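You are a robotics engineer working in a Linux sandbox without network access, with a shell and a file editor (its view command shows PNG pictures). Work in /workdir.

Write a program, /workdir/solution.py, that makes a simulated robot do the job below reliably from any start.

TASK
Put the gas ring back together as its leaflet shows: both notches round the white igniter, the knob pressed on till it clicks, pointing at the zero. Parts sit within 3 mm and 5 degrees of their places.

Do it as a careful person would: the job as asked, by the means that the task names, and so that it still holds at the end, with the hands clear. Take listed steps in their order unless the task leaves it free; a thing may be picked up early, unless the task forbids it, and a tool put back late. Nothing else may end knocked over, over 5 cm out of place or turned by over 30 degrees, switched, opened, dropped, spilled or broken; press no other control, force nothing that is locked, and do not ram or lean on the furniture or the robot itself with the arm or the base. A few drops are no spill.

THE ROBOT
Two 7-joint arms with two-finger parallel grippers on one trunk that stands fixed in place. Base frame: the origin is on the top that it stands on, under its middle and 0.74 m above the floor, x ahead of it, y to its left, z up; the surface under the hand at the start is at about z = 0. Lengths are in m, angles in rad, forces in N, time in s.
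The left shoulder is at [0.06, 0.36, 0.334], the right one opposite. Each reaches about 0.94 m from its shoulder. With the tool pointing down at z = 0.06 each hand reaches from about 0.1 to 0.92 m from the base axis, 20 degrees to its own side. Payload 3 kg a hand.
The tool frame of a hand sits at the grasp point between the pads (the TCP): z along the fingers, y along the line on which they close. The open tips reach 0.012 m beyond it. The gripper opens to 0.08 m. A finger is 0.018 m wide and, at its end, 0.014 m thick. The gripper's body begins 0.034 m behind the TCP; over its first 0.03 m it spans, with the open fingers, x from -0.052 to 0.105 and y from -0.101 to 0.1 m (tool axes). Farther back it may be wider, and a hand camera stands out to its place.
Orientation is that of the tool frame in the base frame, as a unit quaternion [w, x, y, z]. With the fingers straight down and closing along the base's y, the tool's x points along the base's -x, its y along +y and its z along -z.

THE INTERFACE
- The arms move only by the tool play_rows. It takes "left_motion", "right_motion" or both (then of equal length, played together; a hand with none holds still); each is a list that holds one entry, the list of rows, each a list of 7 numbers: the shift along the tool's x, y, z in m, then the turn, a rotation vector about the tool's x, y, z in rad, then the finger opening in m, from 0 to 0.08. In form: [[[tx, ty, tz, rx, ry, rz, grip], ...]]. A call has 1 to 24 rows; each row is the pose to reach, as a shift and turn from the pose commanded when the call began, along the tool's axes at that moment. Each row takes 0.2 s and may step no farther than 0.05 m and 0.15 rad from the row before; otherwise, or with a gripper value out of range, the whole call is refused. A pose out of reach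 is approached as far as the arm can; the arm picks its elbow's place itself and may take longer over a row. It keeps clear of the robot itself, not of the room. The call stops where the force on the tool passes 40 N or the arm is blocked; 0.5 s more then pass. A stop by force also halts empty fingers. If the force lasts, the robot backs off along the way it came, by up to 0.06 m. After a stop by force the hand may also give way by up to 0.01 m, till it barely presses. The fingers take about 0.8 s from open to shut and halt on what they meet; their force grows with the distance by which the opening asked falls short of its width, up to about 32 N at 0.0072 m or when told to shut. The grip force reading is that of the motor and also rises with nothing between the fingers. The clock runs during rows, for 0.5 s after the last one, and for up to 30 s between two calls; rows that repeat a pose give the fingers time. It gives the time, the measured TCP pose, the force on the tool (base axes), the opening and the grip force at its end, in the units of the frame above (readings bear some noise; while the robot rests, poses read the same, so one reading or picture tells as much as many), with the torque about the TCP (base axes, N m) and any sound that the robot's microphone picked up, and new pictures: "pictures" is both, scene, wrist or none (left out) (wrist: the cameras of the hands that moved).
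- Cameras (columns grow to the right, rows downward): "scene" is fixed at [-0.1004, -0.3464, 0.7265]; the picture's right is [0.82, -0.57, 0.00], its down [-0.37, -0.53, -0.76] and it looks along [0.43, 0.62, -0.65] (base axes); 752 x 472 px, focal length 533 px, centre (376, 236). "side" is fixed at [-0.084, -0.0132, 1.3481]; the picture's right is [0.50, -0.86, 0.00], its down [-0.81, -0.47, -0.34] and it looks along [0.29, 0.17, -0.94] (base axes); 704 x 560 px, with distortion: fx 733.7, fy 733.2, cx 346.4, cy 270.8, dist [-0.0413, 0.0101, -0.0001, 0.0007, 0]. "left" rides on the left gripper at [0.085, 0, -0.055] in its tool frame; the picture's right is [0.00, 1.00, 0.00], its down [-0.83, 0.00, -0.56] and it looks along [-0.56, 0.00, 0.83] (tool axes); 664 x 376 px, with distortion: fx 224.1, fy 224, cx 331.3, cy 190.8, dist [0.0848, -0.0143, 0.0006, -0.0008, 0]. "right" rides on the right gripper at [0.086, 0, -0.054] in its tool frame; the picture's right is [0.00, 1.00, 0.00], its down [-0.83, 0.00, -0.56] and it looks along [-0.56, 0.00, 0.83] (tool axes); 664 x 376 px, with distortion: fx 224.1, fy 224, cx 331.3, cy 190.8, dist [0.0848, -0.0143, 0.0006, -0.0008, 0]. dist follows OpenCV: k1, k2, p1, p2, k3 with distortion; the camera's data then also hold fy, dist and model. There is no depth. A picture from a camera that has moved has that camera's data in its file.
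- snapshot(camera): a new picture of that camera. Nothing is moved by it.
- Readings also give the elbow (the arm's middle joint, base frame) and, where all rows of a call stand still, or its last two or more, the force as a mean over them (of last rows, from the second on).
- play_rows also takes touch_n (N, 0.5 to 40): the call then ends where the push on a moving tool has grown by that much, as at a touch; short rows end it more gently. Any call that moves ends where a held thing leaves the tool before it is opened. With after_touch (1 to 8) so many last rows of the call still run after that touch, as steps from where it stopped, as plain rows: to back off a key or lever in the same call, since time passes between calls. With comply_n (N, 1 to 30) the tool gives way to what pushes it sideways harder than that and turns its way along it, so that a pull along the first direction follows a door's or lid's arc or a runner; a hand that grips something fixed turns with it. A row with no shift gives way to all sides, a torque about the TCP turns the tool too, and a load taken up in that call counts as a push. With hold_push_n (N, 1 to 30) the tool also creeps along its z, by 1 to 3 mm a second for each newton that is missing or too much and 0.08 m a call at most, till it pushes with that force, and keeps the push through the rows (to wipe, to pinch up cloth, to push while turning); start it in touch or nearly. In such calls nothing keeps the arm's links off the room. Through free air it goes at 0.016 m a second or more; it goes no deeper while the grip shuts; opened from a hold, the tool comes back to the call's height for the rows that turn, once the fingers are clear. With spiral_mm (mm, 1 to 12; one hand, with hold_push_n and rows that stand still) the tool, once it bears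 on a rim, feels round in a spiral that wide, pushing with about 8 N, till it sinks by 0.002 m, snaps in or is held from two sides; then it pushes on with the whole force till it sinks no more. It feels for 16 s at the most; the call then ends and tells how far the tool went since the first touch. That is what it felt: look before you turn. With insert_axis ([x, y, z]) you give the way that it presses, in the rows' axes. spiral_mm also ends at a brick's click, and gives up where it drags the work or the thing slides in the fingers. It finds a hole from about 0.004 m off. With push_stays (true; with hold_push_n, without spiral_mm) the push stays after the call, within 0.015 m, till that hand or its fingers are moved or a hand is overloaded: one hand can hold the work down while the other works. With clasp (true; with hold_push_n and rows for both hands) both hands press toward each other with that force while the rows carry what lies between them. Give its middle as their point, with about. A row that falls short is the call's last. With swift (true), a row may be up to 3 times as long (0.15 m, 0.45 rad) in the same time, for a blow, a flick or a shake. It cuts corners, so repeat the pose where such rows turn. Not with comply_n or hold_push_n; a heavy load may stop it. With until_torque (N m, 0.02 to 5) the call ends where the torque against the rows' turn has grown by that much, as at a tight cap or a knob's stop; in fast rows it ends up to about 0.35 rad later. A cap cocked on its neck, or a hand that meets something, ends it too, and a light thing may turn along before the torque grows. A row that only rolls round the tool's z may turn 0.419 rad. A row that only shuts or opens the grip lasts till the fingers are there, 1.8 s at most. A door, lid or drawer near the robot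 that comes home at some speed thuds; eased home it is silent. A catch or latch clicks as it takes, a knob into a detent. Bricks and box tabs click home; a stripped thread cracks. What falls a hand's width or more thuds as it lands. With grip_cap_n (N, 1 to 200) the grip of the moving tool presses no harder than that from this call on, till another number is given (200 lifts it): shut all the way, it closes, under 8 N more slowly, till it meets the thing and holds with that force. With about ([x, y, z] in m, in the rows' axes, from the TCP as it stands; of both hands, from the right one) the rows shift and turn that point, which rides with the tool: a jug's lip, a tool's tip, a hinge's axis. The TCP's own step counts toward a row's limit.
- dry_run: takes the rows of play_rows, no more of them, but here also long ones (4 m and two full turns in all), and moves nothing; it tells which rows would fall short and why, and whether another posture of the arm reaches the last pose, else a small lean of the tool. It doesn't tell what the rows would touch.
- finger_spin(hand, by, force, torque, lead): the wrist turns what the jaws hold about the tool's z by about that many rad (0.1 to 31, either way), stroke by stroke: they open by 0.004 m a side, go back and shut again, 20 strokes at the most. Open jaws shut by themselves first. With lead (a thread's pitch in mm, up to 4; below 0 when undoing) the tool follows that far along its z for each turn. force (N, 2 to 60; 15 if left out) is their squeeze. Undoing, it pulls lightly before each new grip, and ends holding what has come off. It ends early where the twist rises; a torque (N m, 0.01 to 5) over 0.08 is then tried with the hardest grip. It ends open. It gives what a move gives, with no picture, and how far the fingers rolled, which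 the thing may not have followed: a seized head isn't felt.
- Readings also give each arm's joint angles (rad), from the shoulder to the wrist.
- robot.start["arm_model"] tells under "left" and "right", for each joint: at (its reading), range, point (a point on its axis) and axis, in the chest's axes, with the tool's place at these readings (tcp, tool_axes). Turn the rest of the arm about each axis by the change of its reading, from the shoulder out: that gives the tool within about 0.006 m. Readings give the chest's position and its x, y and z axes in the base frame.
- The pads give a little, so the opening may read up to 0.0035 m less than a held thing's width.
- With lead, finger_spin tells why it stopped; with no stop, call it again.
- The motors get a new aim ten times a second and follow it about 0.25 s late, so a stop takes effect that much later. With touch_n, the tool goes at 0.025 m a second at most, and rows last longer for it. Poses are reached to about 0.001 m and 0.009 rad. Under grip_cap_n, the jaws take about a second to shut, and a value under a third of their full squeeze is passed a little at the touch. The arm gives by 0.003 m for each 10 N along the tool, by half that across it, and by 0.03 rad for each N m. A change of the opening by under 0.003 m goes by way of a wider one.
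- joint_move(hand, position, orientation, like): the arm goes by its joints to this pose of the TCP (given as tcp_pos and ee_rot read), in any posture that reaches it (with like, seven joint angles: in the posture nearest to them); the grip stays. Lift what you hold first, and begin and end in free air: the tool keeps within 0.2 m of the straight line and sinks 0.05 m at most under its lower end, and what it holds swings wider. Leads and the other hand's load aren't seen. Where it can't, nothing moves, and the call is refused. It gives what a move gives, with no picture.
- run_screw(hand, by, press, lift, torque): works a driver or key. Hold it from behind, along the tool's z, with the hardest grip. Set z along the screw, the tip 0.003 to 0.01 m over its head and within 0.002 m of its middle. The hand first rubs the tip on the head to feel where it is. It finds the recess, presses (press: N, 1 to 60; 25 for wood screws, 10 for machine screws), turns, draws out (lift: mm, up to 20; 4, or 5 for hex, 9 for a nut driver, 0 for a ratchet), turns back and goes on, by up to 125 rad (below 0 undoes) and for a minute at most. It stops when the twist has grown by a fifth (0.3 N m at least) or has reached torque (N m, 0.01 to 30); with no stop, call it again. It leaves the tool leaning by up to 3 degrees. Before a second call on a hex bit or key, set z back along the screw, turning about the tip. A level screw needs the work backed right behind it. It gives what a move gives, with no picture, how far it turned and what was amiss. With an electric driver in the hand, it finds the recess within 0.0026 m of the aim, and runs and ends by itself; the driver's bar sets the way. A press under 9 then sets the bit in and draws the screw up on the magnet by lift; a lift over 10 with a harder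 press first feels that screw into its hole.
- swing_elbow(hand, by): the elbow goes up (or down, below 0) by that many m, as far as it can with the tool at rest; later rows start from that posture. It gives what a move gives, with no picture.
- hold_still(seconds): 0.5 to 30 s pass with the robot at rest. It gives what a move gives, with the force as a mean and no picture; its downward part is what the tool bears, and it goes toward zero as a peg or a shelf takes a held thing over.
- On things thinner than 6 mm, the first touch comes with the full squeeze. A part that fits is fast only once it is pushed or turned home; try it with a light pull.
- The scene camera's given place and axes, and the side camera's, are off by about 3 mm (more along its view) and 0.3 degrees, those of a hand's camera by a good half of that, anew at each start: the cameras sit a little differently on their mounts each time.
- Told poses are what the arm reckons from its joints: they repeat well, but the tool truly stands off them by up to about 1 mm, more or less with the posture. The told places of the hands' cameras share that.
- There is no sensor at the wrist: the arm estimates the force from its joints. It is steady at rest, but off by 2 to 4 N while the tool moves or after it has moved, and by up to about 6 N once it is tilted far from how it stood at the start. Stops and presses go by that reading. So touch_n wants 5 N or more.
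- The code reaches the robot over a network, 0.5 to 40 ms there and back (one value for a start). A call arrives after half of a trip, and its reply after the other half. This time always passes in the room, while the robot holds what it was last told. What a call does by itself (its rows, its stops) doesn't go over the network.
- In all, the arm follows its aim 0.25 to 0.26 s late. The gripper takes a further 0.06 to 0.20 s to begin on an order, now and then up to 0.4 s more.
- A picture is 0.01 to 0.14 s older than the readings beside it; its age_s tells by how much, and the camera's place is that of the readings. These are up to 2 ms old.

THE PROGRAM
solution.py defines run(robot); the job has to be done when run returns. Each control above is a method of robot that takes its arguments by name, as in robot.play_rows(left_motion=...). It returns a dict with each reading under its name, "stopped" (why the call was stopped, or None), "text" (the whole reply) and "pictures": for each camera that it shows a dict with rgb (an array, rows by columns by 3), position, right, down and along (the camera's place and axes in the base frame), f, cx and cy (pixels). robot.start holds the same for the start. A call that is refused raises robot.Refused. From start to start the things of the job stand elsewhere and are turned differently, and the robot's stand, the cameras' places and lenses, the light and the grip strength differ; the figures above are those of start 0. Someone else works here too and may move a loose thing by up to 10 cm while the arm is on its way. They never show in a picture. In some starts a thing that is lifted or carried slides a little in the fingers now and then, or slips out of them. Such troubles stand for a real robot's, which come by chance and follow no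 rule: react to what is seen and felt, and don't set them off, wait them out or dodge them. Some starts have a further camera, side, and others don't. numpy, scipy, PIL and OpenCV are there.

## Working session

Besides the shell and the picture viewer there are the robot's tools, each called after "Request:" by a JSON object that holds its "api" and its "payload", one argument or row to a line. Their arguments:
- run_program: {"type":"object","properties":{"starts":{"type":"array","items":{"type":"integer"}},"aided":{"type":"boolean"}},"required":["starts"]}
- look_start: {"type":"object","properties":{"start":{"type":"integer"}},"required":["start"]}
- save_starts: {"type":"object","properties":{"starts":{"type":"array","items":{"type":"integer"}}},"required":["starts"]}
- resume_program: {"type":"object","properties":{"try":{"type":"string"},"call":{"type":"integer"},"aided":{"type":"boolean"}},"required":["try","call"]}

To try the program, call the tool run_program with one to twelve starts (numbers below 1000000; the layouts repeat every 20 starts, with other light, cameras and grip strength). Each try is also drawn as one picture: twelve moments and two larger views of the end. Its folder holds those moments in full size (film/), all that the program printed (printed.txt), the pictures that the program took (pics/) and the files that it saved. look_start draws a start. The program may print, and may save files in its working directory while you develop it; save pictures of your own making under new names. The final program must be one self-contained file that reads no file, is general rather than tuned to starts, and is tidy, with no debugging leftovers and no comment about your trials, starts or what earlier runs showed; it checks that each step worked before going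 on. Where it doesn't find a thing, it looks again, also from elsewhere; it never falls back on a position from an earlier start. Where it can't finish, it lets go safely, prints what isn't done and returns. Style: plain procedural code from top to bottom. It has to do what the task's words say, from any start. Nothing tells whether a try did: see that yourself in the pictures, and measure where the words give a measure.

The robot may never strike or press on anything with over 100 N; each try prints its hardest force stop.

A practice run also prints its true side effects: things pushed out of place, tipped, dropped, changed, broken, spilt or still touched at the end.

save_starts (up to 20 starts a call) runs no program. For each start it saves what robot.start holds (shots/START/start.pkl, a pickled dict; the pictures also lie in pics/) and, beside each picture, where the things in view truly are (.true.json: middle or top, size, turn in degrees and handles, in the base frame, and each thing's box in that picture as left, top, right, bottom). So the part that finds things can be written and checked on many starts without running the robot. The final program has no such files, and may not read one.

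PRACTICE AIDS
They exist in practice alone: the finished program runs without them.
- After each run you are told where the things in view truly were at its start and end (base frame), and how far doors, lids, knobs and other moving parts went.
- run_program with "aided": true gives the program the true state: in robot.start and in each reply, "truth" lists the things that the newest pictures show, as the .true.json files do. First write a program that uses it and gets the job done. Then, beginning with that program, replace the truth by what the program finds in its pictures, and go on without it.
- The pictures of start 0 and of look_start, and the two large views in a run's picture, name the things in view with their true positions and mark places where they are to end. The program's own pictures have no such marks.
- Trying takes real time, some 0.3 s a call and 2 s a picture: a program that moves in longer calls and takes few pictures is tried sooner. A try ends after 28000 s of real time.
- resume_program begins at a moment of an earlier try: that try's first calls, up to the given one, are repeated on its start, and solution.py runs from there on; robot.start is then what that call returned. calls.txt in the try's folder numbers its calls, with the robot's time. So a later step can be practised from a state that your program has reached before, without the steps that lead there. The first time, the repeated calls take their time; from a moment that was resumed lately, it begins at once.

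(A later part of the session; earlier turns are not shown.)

Request:
{"api": "run_program", "payload": {
  "starts": [0,1,5,11,13,14],
  "aided": true
}}

```text
start 0: the program ran to its end; ended at 170 s after 121 calls; force stops 0; side effects: ring dish is still touched; picture: runs/009_start0/film.png
truly, at the start (base frame, m): drip pan middle [0.186, 0.032, 0.007], turned 128.0 degrees; burner crown middle [0.391, 0.421, 0.011], turned -75.0 degrees; burner cap middle [0.5, 0.558, 0.007], turned -35.0 degrees; pan support middle [0.224, 0.489, 0.025], turned 10.0 degrees; coffee pot star middle [0.356, 0.08, 0.006], turned 167.0 degrees; knob collar middle [0.354, -0.038, 0.004], turned -137.0 degrees; gas knob middle [0.458, 0.081, 0.011], turned -100.0 degrees; gas ring leaflet middle [0.616, 0.221, 0.133], turned -87.0 degrees; toy pail middle [0.436, 0.65, 0.017], turned 120.0 degrees; grey stone ring middle [0.346, 0.665, 0.006], turned 90.0 degrees; short peg middle [0.414, -0.143, 0.041], turned 90.0 degrees; red stone ring middle [0.251, 0.665, 0.006], turned 123.0 degrees; tall peg middle [0.37, -0.143, 0.062], turned 90.0 degrees; gas ring middle [0.346, 0.26, 0.042], turned -90.0 degrees; tall peg middle [0.414, -0.187, 0.062], turned 90.0 degrees; roof knob middle [0.426, 0.71, 0.009], turned 90.0 degrees
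truly, at the end (base frame, m): drip pan middle [0.398, 0.383, 0.329], turned -63.0 degrees; burner crown middle [0.391, 0.421, 0.011], turned -75.0 degrees; burner cap middle [0.5, 0.558, 0.007], turned -35.0 degrees; pan support middle [0.224, 0.489, 0.025], turned 10.0 degrees; coffee pot star middle [0.356, 0.08, 0.006], turned 167.0 degrees; knob collar middle [0.354, -0.038, 0.004], turned -137.0 degrees; gas knob middle [0.458, 0.081, 0.011], turned -100.0 degrees; saucer rack leaflet middle [0.63, -0.4, 0.133], turned -90.0 degrees; peg rail middle [0.463, -0.4, 0.009], turned 90.0 degrees; peg rail middle [0.401, -0.4, 0.009], turned 90.0 degrees; gas ring middle [0.346, 0.26, 0.042], turned -90.0 degrees; drip slab middle [0.281, -0.4, 0.013], turned -90.0 degrees; tall peg middle [0.414, -0.187, 0.062], turned 90.0 degrees; gas ring leaflet middle [0.616, 0.221, 0.133], turned -87.0 degrees; toy pail middle [0.436, 0.65, 0.017], turned 120.0 degrees; short peg middle [0.37, -0.187, 0.041], turned 90.0 degrees
Not fitted: pan, crown, cap, support, star, collar, knob

start 1: the program ran to its end; ended at 219 s after 137 calls; force stops 0; side effects: none; picture: runs/009_start1/film.png
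truly, at the start (base frame, m): drip pan middle [0.272, -0.242, 0.007], turned 162.0 degrees; burner crown middle [0.365, 0.112, 0.011], turned -5.0 degrees; burner cap middle [0.585, 0.252, 0.007], turned 110.0 degrees; pan support middle [0.215, 0.161, 0.025], turned 92.0 degrees; coffee pot star middle [0.436, -0.215, 0.006], turned 130.0 degrees; knob collar middle [0.199, -0.365, 0.004], turned -8.0 degrees; gas knob middle [0.405, -0.341, 0.011], turned -109.0 degrees; gas ring leaflet middle [0.622, -0.036, 0.133], turned -90.0 degrees; tall peg middle [0.414, -0.487, 0.062], turned 90.0 degrees; short peg middle [0.414, -0.443, 0.041], turned 90.0 degrees; tall peg middle [0.37, -0.443, 0.062], turned 90.0 degrees; short peg middle [0.37, -0.487, 0.041], turned 90.0 degrees; short peg middle [0.326, -0.443, 0.041], turned 90.0 degrees; short peg middle [0.326, -0.487, 0.041], turned 90.0 degrees; tall peg middle [0.282, -0.443, 0.062], turned 90.0 degrees; tall peg middle [0.282, -0.487, 0.062], turned 90.0 degrees
truly, at the end (base frame, m): drip pan middle [0.362, -0.041, 0.065], turned -91.0 degrees; burner crown middle [0.365, 0.112, 0.011], turned -5.0 degrees; burner cap middle [0.585, 0.252, 0.007], turned 110.0 degrees; pan support middle [0.215, 0.161, 0.025], turned 92.0 degrees; coffee pot star middle [0.436, -0.215, 0.006], turned 130.0 degrees; knob collar middle [0.199, -0.365, 0.004], turned -8.0 degrees; gas knob middle [0.405, -0.341, 0.011], turned -109.0 degrees; tall peg middle [0.414, -0.487, 0.062], turned 90.0 degrees; tall peg middle [0.37, -0.443, 0.062], turned 90.0 degrees; short peg middle [0.414, -0.443, 0.041], turned 90.0 degrees; short peg middle [0.37, -0.487, 0.041], turned 90.0 degrees; short peg middle [0.326, -0.443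, 0.041], turned 90.0 degrees; tall peg middle [0.282, -0.443, 0.062], turned 90.0 degrees; short peg middle [0.326, -0.487, 0.041], turned 90.0 degrees; tall peg middle [0.282, -0.487, 0.062], turned 90.0 degrees; roof knob middle [0.426, 0.41, 0.009], turned 90.0 degrees
Not fitted: crown, cap, support, star, collar, knob

start 5: the program ran to its end; ended at 214 s after 135 calls; force stops 3, the hardest at 40 N; side effects: none; picture: runs/009_start5/film.png
truly, at the start (base frame, m): drip pan middle [0.241, 0.08, 0.007], turned -118.0 degrees; burner crown middle [0.43, 0.507, 0.011], turned -5.0 degrees; burner cap middle [0.358, 0.591, 0.007], turned -161.0 degrees; pan support middle [0.198, 0.597, 0.025], turned -177.0 degrees; coffee pot star middle [0.422, 0.154, 0.006], turned 126.0 degrees; knob collar middle [0.56, 0.049, 0.004], turned 10.0 degrees; gas knob middle [0.396, 0.037, 0.011], turned -115.0 degrees; tall peg middle [0.414, -0.087, 0.062], turned 90.0 degrees; tall peg middle [0.37, -0.043, 0.062], turned 90.0 degrees; short peg middle [0.414, -0.043, 0.041], turned 90.0 degrees; short peg middle [0.37, -0.087, 0.041], turned 90.0 degrees; short peg middle [0.326, -0.043, 0.041], turned 90.0 degrees; gas ring middle [0.346, 0.36, 0.042], turned -90.0 degrees; tall peg middle [0.282, -0.043, 0.062], turned 90.0 degrees; short peg middle [0.326, -0.087, 0.041], turned 90.0 degrees; tall peg middle [0.282, -0.087, 0.062], turned 90.0 degrees
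truly, at the end (base frame, m): drip pan middle [0.362, 0.36, 0.065], turned -90.0 degrees; burner crown middle [0.43, 0.507, 0.011], turned -5.0 degrees; burner cap middle [0.358, 0.591, 0.007], turned -161.0 degrees; pan support middle [0.198, 0.597, 0.025], turned -177.0 degrees; coffee pot star middle [0.422, 0.154, 0.006], turned 126.0 degrees; knob collar middle [0.56, 0.049, 0.004], turned 10.0 degrees; gas knob middle [0.396, 0.037, 0.011], turned -115.0 degrees; gas ring leaflet middle [0.633, 0.375, 0.133], turned -92.0 degrees; gas ring middle [0.346, 0.36, 0.042], turned -90.0 degrees; saucer rack leaflet middle [0.63, -0.3, 0.133], turned -90.0 degrees; peg rail middle [0.401, -0.3, 0.009], turned 90.0 degrees; peg rail middle [0.463, -0.3, 0.009], turned 90.0 degrees; drip slab middle [0.281, -0.3, 0.013], turned -90.0 degrees; tall peg middle [0.414, -0.087, 0.062], turned 90.0 degrees
Not fitted: crown, cap, support, star, collar, knob

start 11: the program ran to its end; ended at 190 s after 126 calls; force stops 1, the hardest at 40 N; side effects: none; picture: runs/009_start11/film.png
truly, at the start (base frame, m): drip pan middle [0.217, 0.169, 0.007], turned -165.0 degrees; burner crown middle [0.467, 0.619, 0.011], turned -80.0 degrees; burner cap middle [0.368, 0.644, 0.007], turned -142.0 degrees; pan support middle [0.168, 0.683, 0.025], turned 79.0 degrees; coffee pot star middle [0.384, 0.223, 0.006], turned 117.0 degrees; knob collar middle [0.501, 0.212, 0.004], turned 97.0 degrees; gas knob middle [0.517, 0.097, 0.011], turned 106.0 degrees; tall peg middle [0.414, 0.013, 0.062], turned 90.0 degrees; short peg middle [0.414, 0.057, 0.041], turned 90.0 degrees; tall peg middle [0.37, 0.057, 0.062], turned 90.0 degrees; gas ring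 leaflet middle [0.63, 0.46, 0.133], turned -90.0 degrees; short peg middle [0.37, 0.013, 0.041], turned 90.0 degrees; gas ring middle [0.346, 0.46, 0.042], turned -90.0 degrees; short peg middle [0.326, 0.057, 0.041], turned 90.0 degrees; saucer rack leaflet middle [0.63, -0.2, 0.133], turned -90.0 degrees; short peg middle [0.326, 0.013, 0.041], turned 90.0 degrees
truly, at the end (base frame, m): drip pan middle [0.362, 0.46, 0.065], turned -91.0 degrees; burner crown middle [0.467, 0.619, 0.011], turned -80.0 degrees; burner cap middle [0.368, 0.644, 0.007], turned -142.0 degrees; pan support middle [0.168, 0.683, 0.025], turned 79.0 degrees; coffee pot star middle [0.384, 0.223, 0.006], turned 117.0 degrees; knob collar middle [0.501, 0.212, 0.004], turned 97.0 degrees; gas knob middle [0.517, 0.097, 0.011], turned 106.0 degrees; gas ring leaflet middle [0.63, 0.46, 0.133], turned -90.0 degrees; gas ring middle [0.346, 0.46, 0.042], turned -90.0 degrees; saucer rack leaflet middle [0.63, -0.2, 0.133], turned -90.0 degrees; peg rail middle [0.463, -0.2, 0.009], turned 90.0 degrees; peg rail middle [0.401, -0.2, 0.009], turned 90.0 degrees; drip slab middle [0.281, -0.2, 0.013], turned -90.0 degrees
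Not fitted: crown, cap, support, star, collar, knob

start 13: the program ran to its end; ended at 446 s after 324 calls; force stops 0; side effects: none; picture: runs/009_start13/film.png
truly, at the start (base frame, m): drip pan middle [0.064, -0.149, 0.007], turned -59.0 degrees; burner crown middle [0.388, 0.223, 0.011], turned -5.0 degrees; burner cap middle [0.404, 0.31, 0.007], turned -80.0 degrees; pan support middle [0.23, 0.26, 0.025], turned -8.0 degrees; coffee pot star middle [0.262, -0.213, 0.006], turned -94.0 degrees; knob collar middle [0.334, -0.319, 0.004], turned -159.0 degrees; gas knob middle [0.399, -0.256, 0.011], turned 114.0 degrees; gas ring leaflet middle [0.561, -0.045, 0.133], turned -87.0 degrees; short peg middle [0.364, -0.393, 0.041], turned 90.0 degrees; tall peg middle [0.32, -0.393, 0.062], turned 90.0 degrees; tall peg middle [0.364, -0.437, 0.062], turned 90.0 degrees; short peg middle [0.32, -0.437, 0.041], turned 90.0 degrees; short peg middle [0.276, -0.393, 0.041], turned 90.0 degrees; tall peg middle [0.232, -0.393, 0.062], turned 90.0 degrees; short peg middle [0.276, -0.437, 0.041], turned 90.0 degrees; tall peg middle [0.232, -0.437, 0.062], turned 90.0 degrees
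truly, at the end (base frame, m): drip pan middle [0.312, 0.01, 0.065], turned -89.0 degrees; burner crown middle [0.313, 0.01, 0.075], turned -90.0 degrees; burner cap middle [0.312, 0.01, 0.086], turned -125.0 degrees; pan support middle [0.312, 0.01, 0.083], turned -90.0 degrees; coffee pot star middle [0.312, 0.01, 0.106], turned -90.0 degrees; knob collar middle [0.194, 0.009, 0.062], turned -59.0 degrees; gas knob middle [0.193, 0.01, 0.078], turned -91.0 degrees; tall peg middle [0.364, -0.437, 0.062], turned 90.0 degrees; tall peg middle [0.32, -0.393, 0.062], turned 90.0 degrees; short peg middle [0.364, -0.393, 0.041], turned 90.0 degrees; short peg middle [0.32, -0.437, 0.041], turned 90.0 degrees; toy pail middle [0.386, 0.4, 0.017], turned 120.0 degrees; short peg middle [0.276, -0.437, 0.041], turned 90.0 degrees; roof knob middle [0.376, 0.46, 0.009], turned 90.0 degrees; short peg middle [0.276, -0.393, 0.041], turned 90.0 degrees; tall peg middle [0.232, -0.437, 0.062], turned 90.0 degrees
The gas ring is back together.

start 14: the program ran to its end; ended at 493 s after 354 calls; force stops 0; side effects: none; picture: runs/009_start14/film.png
truly, at the start (base frame, m): drip pan middle [0.206, -0.244, 0.007], turned 27.0 degrees; burner crown middle [0.444, 0.193, 0.011], turned 86.0 degrees; burner cap middle [0.53, 0.364, 0.007], turned 162.0 degrees; pan support middle [0.093, 0.182, 0.025], turned 178.0 degrees; coffee pot star middle [0.399, -0.18, 0.006], turned 123.0 degrees; knob collar middle [0.389, -0.311, 0.004], turned 42.0 degrees; gas knob middle [0.469, -0.313, 0.011], turned -115.0 degrees; saucer rack leaflet middle [0.63, -0.65, 0.133], turned -90.0 degrees; tall peg middle [0.414, -0.437, 0.062], turned 90.0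 degrees; short peg middle [0.414, -0.393, 0.041], turned 90.0 degrees; gas ring leaflet middle [0.624, 0.001, 0.133], turned -89.0 degrees; tall peg middle [0.37, -0.393, 0.062], turned 90.0 degrees; short peg middle [0.37, -0.437, 0.041], turned 90.0 degrees; short peg middle [0.326, -0.393, 0.041], turned 90.0 degrees; short peg middle [0.326, -0.437, 0.041], turned 90.0 degrees; peg rail middle [0.463, -0.65, 0.009], turned 90.0 degrees
truly, at the end (base frame, m): drip pan middle [0.361, 0.01, 0.065], turned -89.0 degrees; burner crown middle [0.362, 0.009, 0.075], turned -90.0 degrees; burner cap middle [0.362, 0.01, 0.086], turned -48.0 degrees; pan support middle [0.362, 0.009, 0.083], turned -180.0 degrees; coffee pot star middle [0.362, 0.008, 0.106], turned -180.0 degrees; knob collar middle [0.243, 0.009, 0.062], turned 131.0 degrees; gas knob middle [0.243, 0.009, 0.078], turned -88.0 degrees; tall peg middle [0.414, -0.437, 0.062], turned 90.0 degrees; tall peg middle [0.37, -0.393, 0.062], turned 90.0 degrees; short peg middle [0.414, -0.393, 0.041], turned 90.0 degrees; short peg middle [0.37, -0.437, 0.041], turned 90.0 degrees; short peg middle [0.326, -0.437, 0.041], turned 90.0 degrees; tall peg middle [0.282, -0.437, 0.062], turned 90.0 degrees; short peg middle [0.326, -0.393, 0.041], turned 90.0 degrees; tall peg middle [0.282, -0.393, 0.062], turned 90.0 degrees; toy pail middle [0.436, 0.4, 0.017], turned 120.0 degrees
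The gas ring is back together.
```

```bash
cd /workdir; python dev/sum.py 9
```

```text
===== 009_start0
pan  sto.81 sup.94 pan.84 sta.82 cap.97 cro.83 col.79 kno.91 | L c51 p-0 yaw-60 $0.6 <87 touch> n11 e(-0.8 0.8 0.8 y-90 t0) NOTHOME SLIDE [-0.03 -0.20 -0.04|0.12 0.76 -0.15] <109 touch> n10 e(-0.9 0.5 1.3 y-90 t0) NOTHOME SLIDE [-0.03 -0.16 -0.01|-0.22 0.58 -0.14] <119 touch> n4 e(-1.2 0.3 1.0 y-90 t0) NOTHOME FAILED
 170 END cpu 27
===== 009_start1
pan  sto.71 sup.93 pan.63 sta.74 cap.94 cro.80 col.80 kno.87 | L c51 p-0 yaw-45 $0.7 SLIDE [-0.05 0.22 0.04|-0.68 0.03 -0.28] n6 e(-0.0 0.1 1.2 y-90 t0) go(-0.0 0.0 0.6|-43.0 -0.3 0.3) q0.70 BAD 
crown  | R c86 p10 yaw45 $28.7 <94 touch> NOPICK | R c96 p10 yaw45 $28.7 <102 touch> NOPICK | R c104 p10 yaw45 $28.7 <110 touch> NOPICK | R c112 p10 yaw45 $28.7 <118 touch> NOPICK | R c120 p10 yaw45 $28.7 <126 touch> NOPICK | R c128 p10 yaw45 $28.7 <134 touch> NOPICK FAILED
 219 END cpu 29
===== 009_start5
pan  sto.72 sup.87 pan.82 sta.87 cap.86 cro.59 col.77 kno.89 | L c50 p-0 yaw-75 $0.3 n6 e(0.8 0.8 0.1 y-90 t0) go(-1.3 0.5 0.8|-81.8 -0.3 0.5) q0.69 BAD 
crown  | L c84 p20 yaw45 $30.5 <92 touch> NOPICK | L c94 p20 yaw45 $30.5 <100 touch> NOPICK | L c102 p20 yaw45 $30.5 <108 touch> NOPICK | L c110 p20 yaw45 $30.5 <116 eft [0.6, -1.6, 1.3] 0.0799 stops so far: 1, the hardest at 40 N | stopped in row 9 (left hand): the force on the tool passed its limit at 40 N (the readings are from after the sto> NOPICK | L c118 p20 yaw45 $30.5 <120 eft [0.5, 0.2, -0.6] 0.0799 stops so far: 1, the hardest at 40 N> <122 eft [0.1, 0.1, -0.5] 0.0799 stops so far: 1, the hardest at 40 N> <124 eft [-0.3, -0.5, 1.8] 0.0799 stops so far: 2, the hardest at 40 N | stopped in row 9 (left hand): the force on the tool passed its limit at 40 N (the readings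 are from after the st> NOPICK | L c126 p20 yaw45 $30.5 <128 eft [-1.1, -0.4, 0.2] 0.0799 stops so far: 2, the hardest at 40 N> <130 eft [-0.4, 0.0, 0.4] 0.0799 stops so far: 2, the hardest at 40 N> <132 eft [0.8, -0.8, 0.9] 0.0799 stops so far: 3, the hardest at 40 N | stopped in row 9 (left hand): the force on the tool passed its limit at 40 N (the readings are from after the sto> NOPICK FAILED
 <133 eft [-0.5, -0.6, 0.5] 0.0799 stops so far: 3, the hardest at 40 N> <134 eft [-2.4, -0.1, -0.2] 0.0799 stops so far: 3, the hardest at 40 N> <135 eft [-1.6, 0.6, 0.0] 0.0799 stops so far: 3, the hardest at 40 N> 214 END cpu 29
===== 009_start11
pan  sto.88 DRY(row 23: the arm is stretched; short by 0.004 m and) DRY(row 23: the arm is stretched; short by 0.008 m and) DRY(row 18: the arm is stretched; short by 0.004 m and) sup.94 pan.60 sta.86 cap.93 cro.79 col.82 kno.93 | L c47 p10 yaw0 $3.1 SLIDE [0.01 0.33 0.08|-1.03 -0.09 -0.07] n5 e(-0.2 -0.3 0.9 y-91 t0) go(0.1 0.2 0.7|0.5 -0.6 0.3) q0.75 
crown  | L c79 p0 yaw-60 $27.9 <85 touch> NOPICK | L c87 p0 yaw-60 $27.9 <93 touch> NOPICK | L c95 p0 yaw-60 $27.9 <101 touch> NOPICK | L c103 p0 yaw-60 $27.9 <109 touch> NOPICK | L c111 p0 yaw-60 $27.9 <117 touch> NOPICK | L c119 p0 yaw-60 $27.9 <125 eft [-0.6, -0.3, 0.9] 0.0798 stops so far: 1, the hardest at 40 N | stopped in row 9 (left hand): the force on the tool passed its limit at 40 N (the readings are from after the st> NOPICK FAILED
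 <126 eft [0.4, -0.9, 0.7] 0.0798 stops so far: 1, the hardest at 40 N> 190 END cpu 27
===== 009_start13
pan  sto.77 sup.91 pan.68 sta.79 cap.90 cro.76 col.83 kno.91 DRY(row 21: the arm would meet the other arm; short by) | L c53 p-0 yaw-120 $1.8 n5 e(-0.1 -0.7 0.7 y-89 t0) go(-0.4 0.0 0.3|0.6 -0.2 -0.1) q0.75 
crown  | L c84 p0 yaw-135 $4.5 n5 e(0.9 -0.2 -0.0 y-90 t0) go(-0.0 0.7 0.1|-0.0 0.2 0.2) q0.87 
cap  | L c114 p-0 yaw-75 $1.3 n5 e(0.3 -0.1 -0.3 y-125 t1) go(-0.1 0.2 0.3|45.0 0.4 0.2) q0.74 
support  DRY(row 20: the arm would meet the other arm; short by) | R c150 p0 yaw-180 $0.7 <154 out of reach> NOPICK DRY(row 3: the arm would meet the other arm; short by ) | R c158 p0 yaw90 $0.8 n8 e(-0.7 0.9 -0.9 y-90 t0) go(-0.4 -0.4 -0.9|89.9 0.2 -0.1) q0.70 
star  | L c197 p-0 yaw-135 $1.8 <232 touch> n11 e(1.5 -0.3 -0.0 y-90 t0) go(0.2 -0.3 -0.0|89.8 0.3 0.1) q0.77 
collar  | L c241 p-0 yaw-15 $5.2 <263 touch> n5 e(-0.7 -1.2 1.3 y-57 t0) NOTHOME <273 touch> n4 e(-1.0 -1.1 1.0 y-57 t1) NOTHOME <283 touch> n4 e(-0.8 -1.4 1.3 y-59 t1) go(0.5 -0.0 1.3|-165.0 0.3 -0.5) q0.55 
knob  | R c293 p0 yaw-150 $2.3 <317 snap,touch> n5 e(-0.1 -1.3 -0.2 y-92 t0) go(-0.2 -0.2 0.2|-0.0 0.0 0.0) q0.70 
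 446 END cpu 42
===== 009_start14
pan  sto.85 sup.88 pan.60 sta.76 cap.83 cro.73 col.86 kno.89 | L c51 p-0 yaw150 $1.9 <78 touch> n7 e(-0.7 0.1 -0.0 y-89 t1) go(0.1 -0.4 0.9|-0.3 -0.1 -0.4) q0.61 
crown  | L c86 p0 yaw-135 $4.6 cro.76 SEARCH crown True NOPICK | L c106 p-10 yaw105 $6.5 <131 touch> n6 e(0.2 0.1 0.5 y-90 t0) go(0.4 0.5 0.3|-0.4 -0.4 -0.0) q0.74 
cap  | L c139 p0 yaw180 $1.5 n5 e(-0.7 0.1 -0.0 y-48 t0) go(-0.6 0.1 -0.0|-120.0 0.4 -0.2) q0.73 
support  DRY(row 24: the arm would meet the other arm; short by) DRY(row 18: the arm would meet the other arm; short by) | R c178 p10 yaw180 $2.1 <182 out of reach> NOPICK DRY(row 3: the arm would meet the other arm; short by ) DRY(row 2: the arm would meet the other arm; short by ) DRY(row 8: the arm would meet the other arm; short by ) DRY(row 12: the arm would meet the other arm; short by) DRY(row 8: the arm would meet the other arm; short by ) DRY(row 6: the arm would meet the other arm; short by ) DRY(row 3: the arm would meet the other arm; short by ) DRY(row 5: the arm would meet the other arm; short by ) DRY(row 2: the arm would meet the other arm; short by ) DRY(row 18: the arm would meet the other arm; short by) DRY(row 15: the arm would meet the other arm; short by) | L c199 p28 yaw-90 $20.0 SLIDE [-0.07 0.01 0.38|-0.02 -5.98 -0.01] n5 e(-0.1 -0.2 -1.0 y180 t0) go(0.5 0.2 -1.1|90.0 -0.0 -0.1) q0.77 
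star  | R c233 p0 yaw135 $1.5 n11 e(-1.5 -0.2 0.3 y180 t0) go(-0.0 -0.2 0.2|90.2 0.1 0.1) q0.65 
collar  | R c275 p-0 yaw15 $2.2 <303 touch> n7 e(0.2 -1.1 1.3 y129 t0) go(0.6 -0.1 1.1|179.9 -0.2 -0.6) q0.53 
knob  | R c311 p10 yaw30 $2.0 <346 touch> <347 snap> n11 e(-1.0 1.2 -0.4 y-88 t0) go(-0.2 0.6 -0.2|0.4 0.1 -0.1) q0.65 
 493 END cpu 47
```

```bash
cd /workdir && ls && wc -l src/* dev/* && cat src/a_geometry.py
```

```text
dev
pics
runs
shots
solution.py
src
start0
v
   263 src/a_geometry.py
   413 src/b_vision.py
   183 src/c_motion.py
   378 src/d_job.py
    75 dev/base.py
     4 dev/build.sh
    23 dev/e1.py
    74 dev/e2.py
    62 dev/e3.py
    30 dev/e4.py
    64 dev/e5.py
    28 dev/geo.py
    45 dev/h1.py
    65 dev/h2.py
    84 dev/hooks.py
    16 dev/lay.py
    17 dev/lg.py
    81 dev/m1.py
    34 dev/m2.py
     5 dev/m3.py
    90 dev/meas.py
    17 dev/mont.py
    18 dev/ov.py
    16 dev/show.py
    34 dev/stove.pkl
    25 dev/sum.py
     7 dev/t.py
    29 dev/t1.py
    18 dev/t2.py
    23 dev/t3.py
    18 dev/t4.py
     8 dev/t5.py
  2247 total
"""Put a gas ring back together in the order that its leaflet shows.

The hand cameras survey the table and find every thing by fitting its shape to the edges in
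their pictures. Each part is picked up, lined up by sight over its seat, lowered by touch and
looked at again once it is let go. Poses are 4 x 4 matrices in the base frame, in metres.
"""
import itertools

import cv2
import numpy as np
from numpy.linalg import inv, norm
from scipy.ndimage import maximum_filter1d
from scipy.signal import fftconvolve
from scipy.spatial.transform import Rotation

MM = 0.001
DEG = np.pi / 180


# ---------------------------------------------------------------- geometry

def frame(x=0.0, y=0.0, z=0.0, yaw=0.0, pitch=0.0, roll=0.0):
    pose = np.eye(4)
    pose[:3, :3] = Rotation.from_euler('ZYX', [yaw, pitch, roll]).as_matrix()
    pose[:3, 3] = x, y, z
    return pose


def pose_of_step(step):
    """The pose for a shift and a rotation vector, given as six numbers."""
    pose = frame(*step[:3])
    pose[:3, :3] = Rotation.from_rotvec(step[3:]).as_matrix()
    return pose


def step_between(first, second):
    """The shift and rotation vector from one pose to another, in the axes of the first."""
    change = inv(first) @ second
    return np.r_[change[:3, 3], Rotation.from_matrix(change[:3, :3]).as_rotvec()]


def apply(pose, points):
    return points @ pose[:3, :3].T + pose[:3, 3]


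def raised(pose, height):
    return frame(z=height) @ pose


def wrapped(angle, period=2 * np.pi):
    return (angle + period / 2) % period - period / 2


def unit(vectors):
    return vectors / (norm(vectors, axis=-1, keepdims=True) + 1e-12)


def block(x0, x1, y0, y1, z0, z1, turn=0):
    """A box in mm, turned about z by so many degrees: (kind, place, low, high)."""
    return 'block', frame(yaw=turn * DEG), np.array([x0, y0, z0]) * MM, np.array([x1, y1, z1]) * MM


def tube(inner, outer, z0, z1, x=0, y=0, notch=0):
    """An upright tube in mm, cut away for so many degrees to both sides of its x axis.

    Its bounds are those of the radius, of the angle from the x axis and of the height.
    """
    low = np.array([inner * MM if inner else -1, notch * DEG if notch else -1, z0 * MM])
    return 'tube', frame(x * MM, y * MM), low, np.array([outer * MM, 4, z1 * MM])


def inside(solids, points):
    found = np.zeros(points.shape[:-1], bool)
    for kind, place, low, high in solids:
        local = apply(inv(place), points)
        if kind == 'tube':
            flat = local[..., 0] + 1j * local[..., 1]
            local = np.stack([abs(flat), abs(np.angle(flat)), local[..., 2]], -1)
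        found |= ((local >= low) & (local <= high)).all(-1)
    return found


def blocked(solids, eye, rays, grow=0.0):
    """Which of the lines from eye to eye + ray meet a solid; notches count as filled."""
    found = np.zeros(len(rays), bool)
    for kind, place, low, high in solids:
        start = apply(inv(place), eye)
        way = rays @ place[:3, :3] + 1e-12
        one, other = (low - grow - start) / way, (high + grow - start) / way
        enter, leave = np.minimum(one, other).clip(0), np.maximum(one, other).clip(None, 1)
        if kind == 'block':
            found |= enter.max(1) < leave.min(1)
            continue
        speed = (way[:, :2] ** 2).sum(1)
        nearest = -way[:, :2] @ start[:2] / speed
        miss = start[:2] @ start[:2] - nearest ** 2 * speed
        outer, inner = (np.sqrt((max(radius, 0) ** 2 - miss).clip(0) / speed)
                        for radius in (high[0] + grow, low[0] - grow))
        enter = np.maximum(enter[:, 2], nearest - outer)
        leave = np.minimum(leave[:, 2], nearest + outer)
        found |= (enter < leave) & ((enter < nearest - inner) | (leave > nearest + inner))
    return found


# ---------------------------------------------------------------- shapes

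# An edge sample is a row of seven: its point, its direction and how it shows in a picture.
CREASE, OUTLINE, DARK_LINE, BRIGHT_LINE = range(4)
NO_SAMPLES = np.zeros((0, 7))


def line_samples(start, end, look, spacing=2.5 * MM):
    start, end = np.array(start), np.array(end)
    count = int(np.clip(norm(end - start) / spacing, 2, 48))
    return np.array([[*(start + (end - start) * (i + 0.5) / count), *unit(end - start), look]
                     for i in range(count)])


def arc_samples(radius, z, start, end, look):
    count = int(np.clip(abs(end - start) * radius / (2 * MM), 5, 100))
    angles = start + (end - start) * (np.arange(count) + 0.5) / count
    sense = np.sign(end - start)
    return np.array([[radius * c, radius * s, z, -s * sense, c * sense, 0, look]
                     for c, s in zip(np.cos(angles), np.sin(angles))])


def moved_samples(pose, samples):
    return np.c_[apply(pose, samples[:, :3]), samples[:, 3:6] @ pose[:3, :3].T, samples[:, 6]]


def edges_of(solids, look):
    """Samples on the edges of the joined solids; level ones have the material on their left."""
    found = []
    for kind, place, (a0, b0, z0), (a1, b1, z1) in solids:
        pieces = []
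        if kind == 'block':
            corners = [(a0, b0), (a1, b0), (a1, b1), (a0, b1)]
            sides = list(zip(corners, corners[1:] + corners[:1]))
            pieces += [line_samples([*c, z0], [*c, z1], look) for c in corners]
        else:
            cut = max(b0, 0)
            left, right = np.array([[np.cos(cut), np.sin(cut)], [np.cos(cut), -np.sin(cut)]])
            sides = [(a0 * left, a1 * left), (a1 * right, a0 * right)] if cut else []
            pieces += [arc_samples(a1, z, cut, 2 * np.pi - cut, look) for z in (z0, z1)]
            pieces += [arc_samples(a0, z, 2 * np.pi - cut, cut, look) for z in (z0, z1) if a0 > 0]
        pieces += [line_samples([*p, z], [*q, z], look) for p, q in sides for z in (z0, z1)]
        found.append(moved_samples(place, np.vstack(pieces)))
    samples = np.vstack(found)
    upright = abs(samples[:, 5:6]) > 0.5
    u = np.where(upright, [1, 0, 0], [0, 0, 1])
    v = np.cross(samples[:, 3:6], u)
    filled = sum(inside(solids, samples[:, :3] + 0.2 * MM * (i * u + j * v)).astype(int)
                 for i in (-1, 1) for j in (-1, 1))
    return samples[filled % 2 == 1]


def make_shape(solids, edges, face, symmetry, tint=None, marks=NO_SAMPLES, mouth=NO_SAMPLES,
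               plain=()):
    """face: height in mm of the edges to search for. symmetry: the turn in degrees that changes
    nothing, 0 for any. tint: the mix of colour channels that is lower on the thing than round
    it. marks: the samples that tell how a round thing is turned. mouth: where its notch breaks an
    edge. plain: the radii in mm at which its top shows no edge.
    """
    outline = edges[abs(edges[:, 2] - face * MM) < 0.01 * MM]
    radius, top = norm(edges[:, :2], axis=1).max(), edges[:, 2].max()
    rings = [arc_samples(r * MM, top, 0, 2 * np.pi, CREASE) for r in plain]
    spots = np.mgrid[-radius:radius:1.5 * MM, -radius:radius:1.5 * MM, :1].reshape(3, -1).T
    layers = [spots + [0, 0, z - 0.01 * MM] for z in {solid[3][2] for solid in solids}]
    return {'solids': solids, 'edges': np.vstack([edges, marks]), 'outline': outline,
            'marks': marks, 'mouth': mouth, 'plain': np.vstack([NO_SAMPLES] + rings),
            'cover': np.vstack([layer[inside(solids, layer)] for layer in layers]),
            'face': face * MM, 'symmetry': symmetry * DEG, 'tint': tint, 'radius': radius,
            'top': top}


def build_shapes():
    """Each part stands on z = 0 and is turned as it will be on the stove, whose origin is under
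    the burner, with x toward the igniter and y away from the knob.
    """
    quarters = (0, 90, 180, 270)
    dark, blue, red = np.array([[1 / 3, 1 / 3, 1 / 3], [1, 0, -1], [-1, 1, 0]], np.float32)

    body = [block(-98, 98, -146.5, 94.4, 8.5, 57.2)]
    fittings = [tube(15.2, 20.9, 57.8, 73.8), tube(0, 2.3, 57.8, 83, x=28),
                tube(0, 8.7, 57.8, 64.2, y=-119.1), tube(0, 2.6, 64.2, 80.2, y=-119.1)]
    fittings += [tube(0, 7.9, 57.8, 63.8, x, y) for x in (-78, 78) for y in (-78, 78)]
    stove_edges = np.vstack([edges_of(body, OUTLINE), edges_of(fittings, CREASE)])

    pan = [tube(22.6, 33, 0, 2.2, notch=11.2), tube(33, 60, 0, 2.2), tube(60, 62, 0, 13)]
    pan_edges = edges_of(pan, CREASE)
    pan_notch = abs(norm(pan_edges[:, :2], axis=1) - 29 * MM) < 6 * MM
    pan_mouth = arc_samples(22.6 * MM, 2.2 * MM, -8 * DEG, 8 * DEG, CREASE)

    crown = [tube(11.3, 14.1, 0, 9.6), tube(11.3, 23.5, 9.6, 22),
             tube(23.5, 28.5, 9.6, 22, notch=11.2)]
    crown_edges = edges_of(crown, CREASE)
    crown_notch = abs(norm(crown_edges[:, :2], axis=1) - 25.6 * MM) < 2.6 * MM
    crown_mouth = arc_samples(28.5 * MM, 22 * MM, -8 * DEG, 8 * DEG, CREASE)
    slot = line_samples([26.2 * MM, 0, 22 * MM], [28.6 * MM, 0, 22 * MM], DARK_LINE)
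    slots = np.vstack([moved_samples(frame(yaw=a * DEG), slot) for a in range(20, 345, 12)])

    cap = [tube(0, 9.1, 0, 7.2), tube(0, 28.7, 7.2, 12.7), tube(0, 19, 12.7, 13.9)]

    support = [tube(0, 3, 0, 9.5, x, y) for x in (-78, 78) for y in (-78, 78)]
    star = [tube(18.4, 24.7, 7.9, 12)]
    for turn in quarters:
        support += [block(74.6, 81.4, -81.4, 81.4, 9.5, 17.4, turn),
                    block(74.9, 81.1, -2.9, 2.9, 17.4, 42.2, turn),
                    block(34.3, 81.1, -2.9, 2.9, 42.2, 50.6, turn)]
        star += [block(20, 52, -6.9, 6.9, 7.9, 12, turn), block(41, 52, 4.3, 6.9, 0, 7.9, turn),
                 block(41, 52, -6.9, -4.3, 0, 7.9, turn)]

    collar = [tube(10.2, 19.8, 0, 8)]

    knob = [tube(0, 17.8, 0, 20.7), tube(0, 16.5, 20.7, 22)]
    pointer = line_samples([-4 * MM, 0, 22 * MM], [-15.5 * MM, 0, 22 * MM], BRIGHT_LINE, 0.6 * MM)

    return {
        'stove': make_shape(body + fittings, stove_edges, 57.2, 360, blue),
        'pan': make_shape(pan, pan_edges[~pan_notch], 13, 360,
                          marks=pan_edges[pan_notch], mouth=pan_mouth),
        'crown': make_shape(crown, crown_edges[~crown_notch], 22, 360,
                            marks=np.vstack([crown_edges[crown_notch], slots]), mouth=crown_mouth,
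                            plain=(15, 17, 19)),
        'cap': make_shape(cap, edges_of(cap, OUTLINE), 12.7, 0, dark, plain=(10, 12, 14, 16)),
        'support': make_shape(support, edges_of(support, OUTLINE), 17.4, 90, dark),
        'star': make_shape(star, edges_of(star, CREASE), 12, 90),
        'collar': make_shape(collar, edges_of(collar, CREASE), 8, 0, red),
        'knob': make_shape(knob, edges_of(knob, OUTLINE), 20.7, 360, dark, pointer),
    }


SHAPES = build_shapes()


def finger_solids(width):
    """The fingers at this opening and the underside of the gripper's body, in the tool frame."""
    half = width / 2 / MM
    solids = [block(-19, 19, -104, 104, -70, -35)]
    for turn in (0, 180):
        solids += [block(-9, 9, half, half + 14, -7, 12, turn),
                   block(-10, 10, half + 5, half + 20, -15, -6, turn),
                   block(-10, 10, half + 9, half + 25, -23, -14, turn),
                   block(-11, 11, half + 7, half + 27, -40, -22, turn)]
    return solids


def hand_points(widths):
    """Points all over the hand and wrist in the tool frame, with the fingers at these openings."""
    solids = [block(-23, 23, -106, 106, -70, -33), block(-32, 32, -106, 106, -120, -70),
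              block(-56, -26, -20, 20, -86, -45), block(73, 115, -22, 22, -88, -49),
              block(30, 80, -22, 22, -100, -70), block(-48, 48, -97, 97, -160, -112),
              block(-58, 58, -58, 58, -270, -160)]
    solids += [solid for width in widths for solid in finger_solids(width)[1:]]
    found = []
    for _, place, low, high in solids:
        spacing = 7 * MM if high[2] > -0.1 else 20 * MM
        steps = [np.linspace(a, b, int((b - a) / spacing) + 2) for a, b in zip(low, high)]
        points = np.array(list(itertools.product(*steps)))
        found.append(apply(place, points[((points == low) | (points == high)).any(1)]))
    return np.vstack(found)
```

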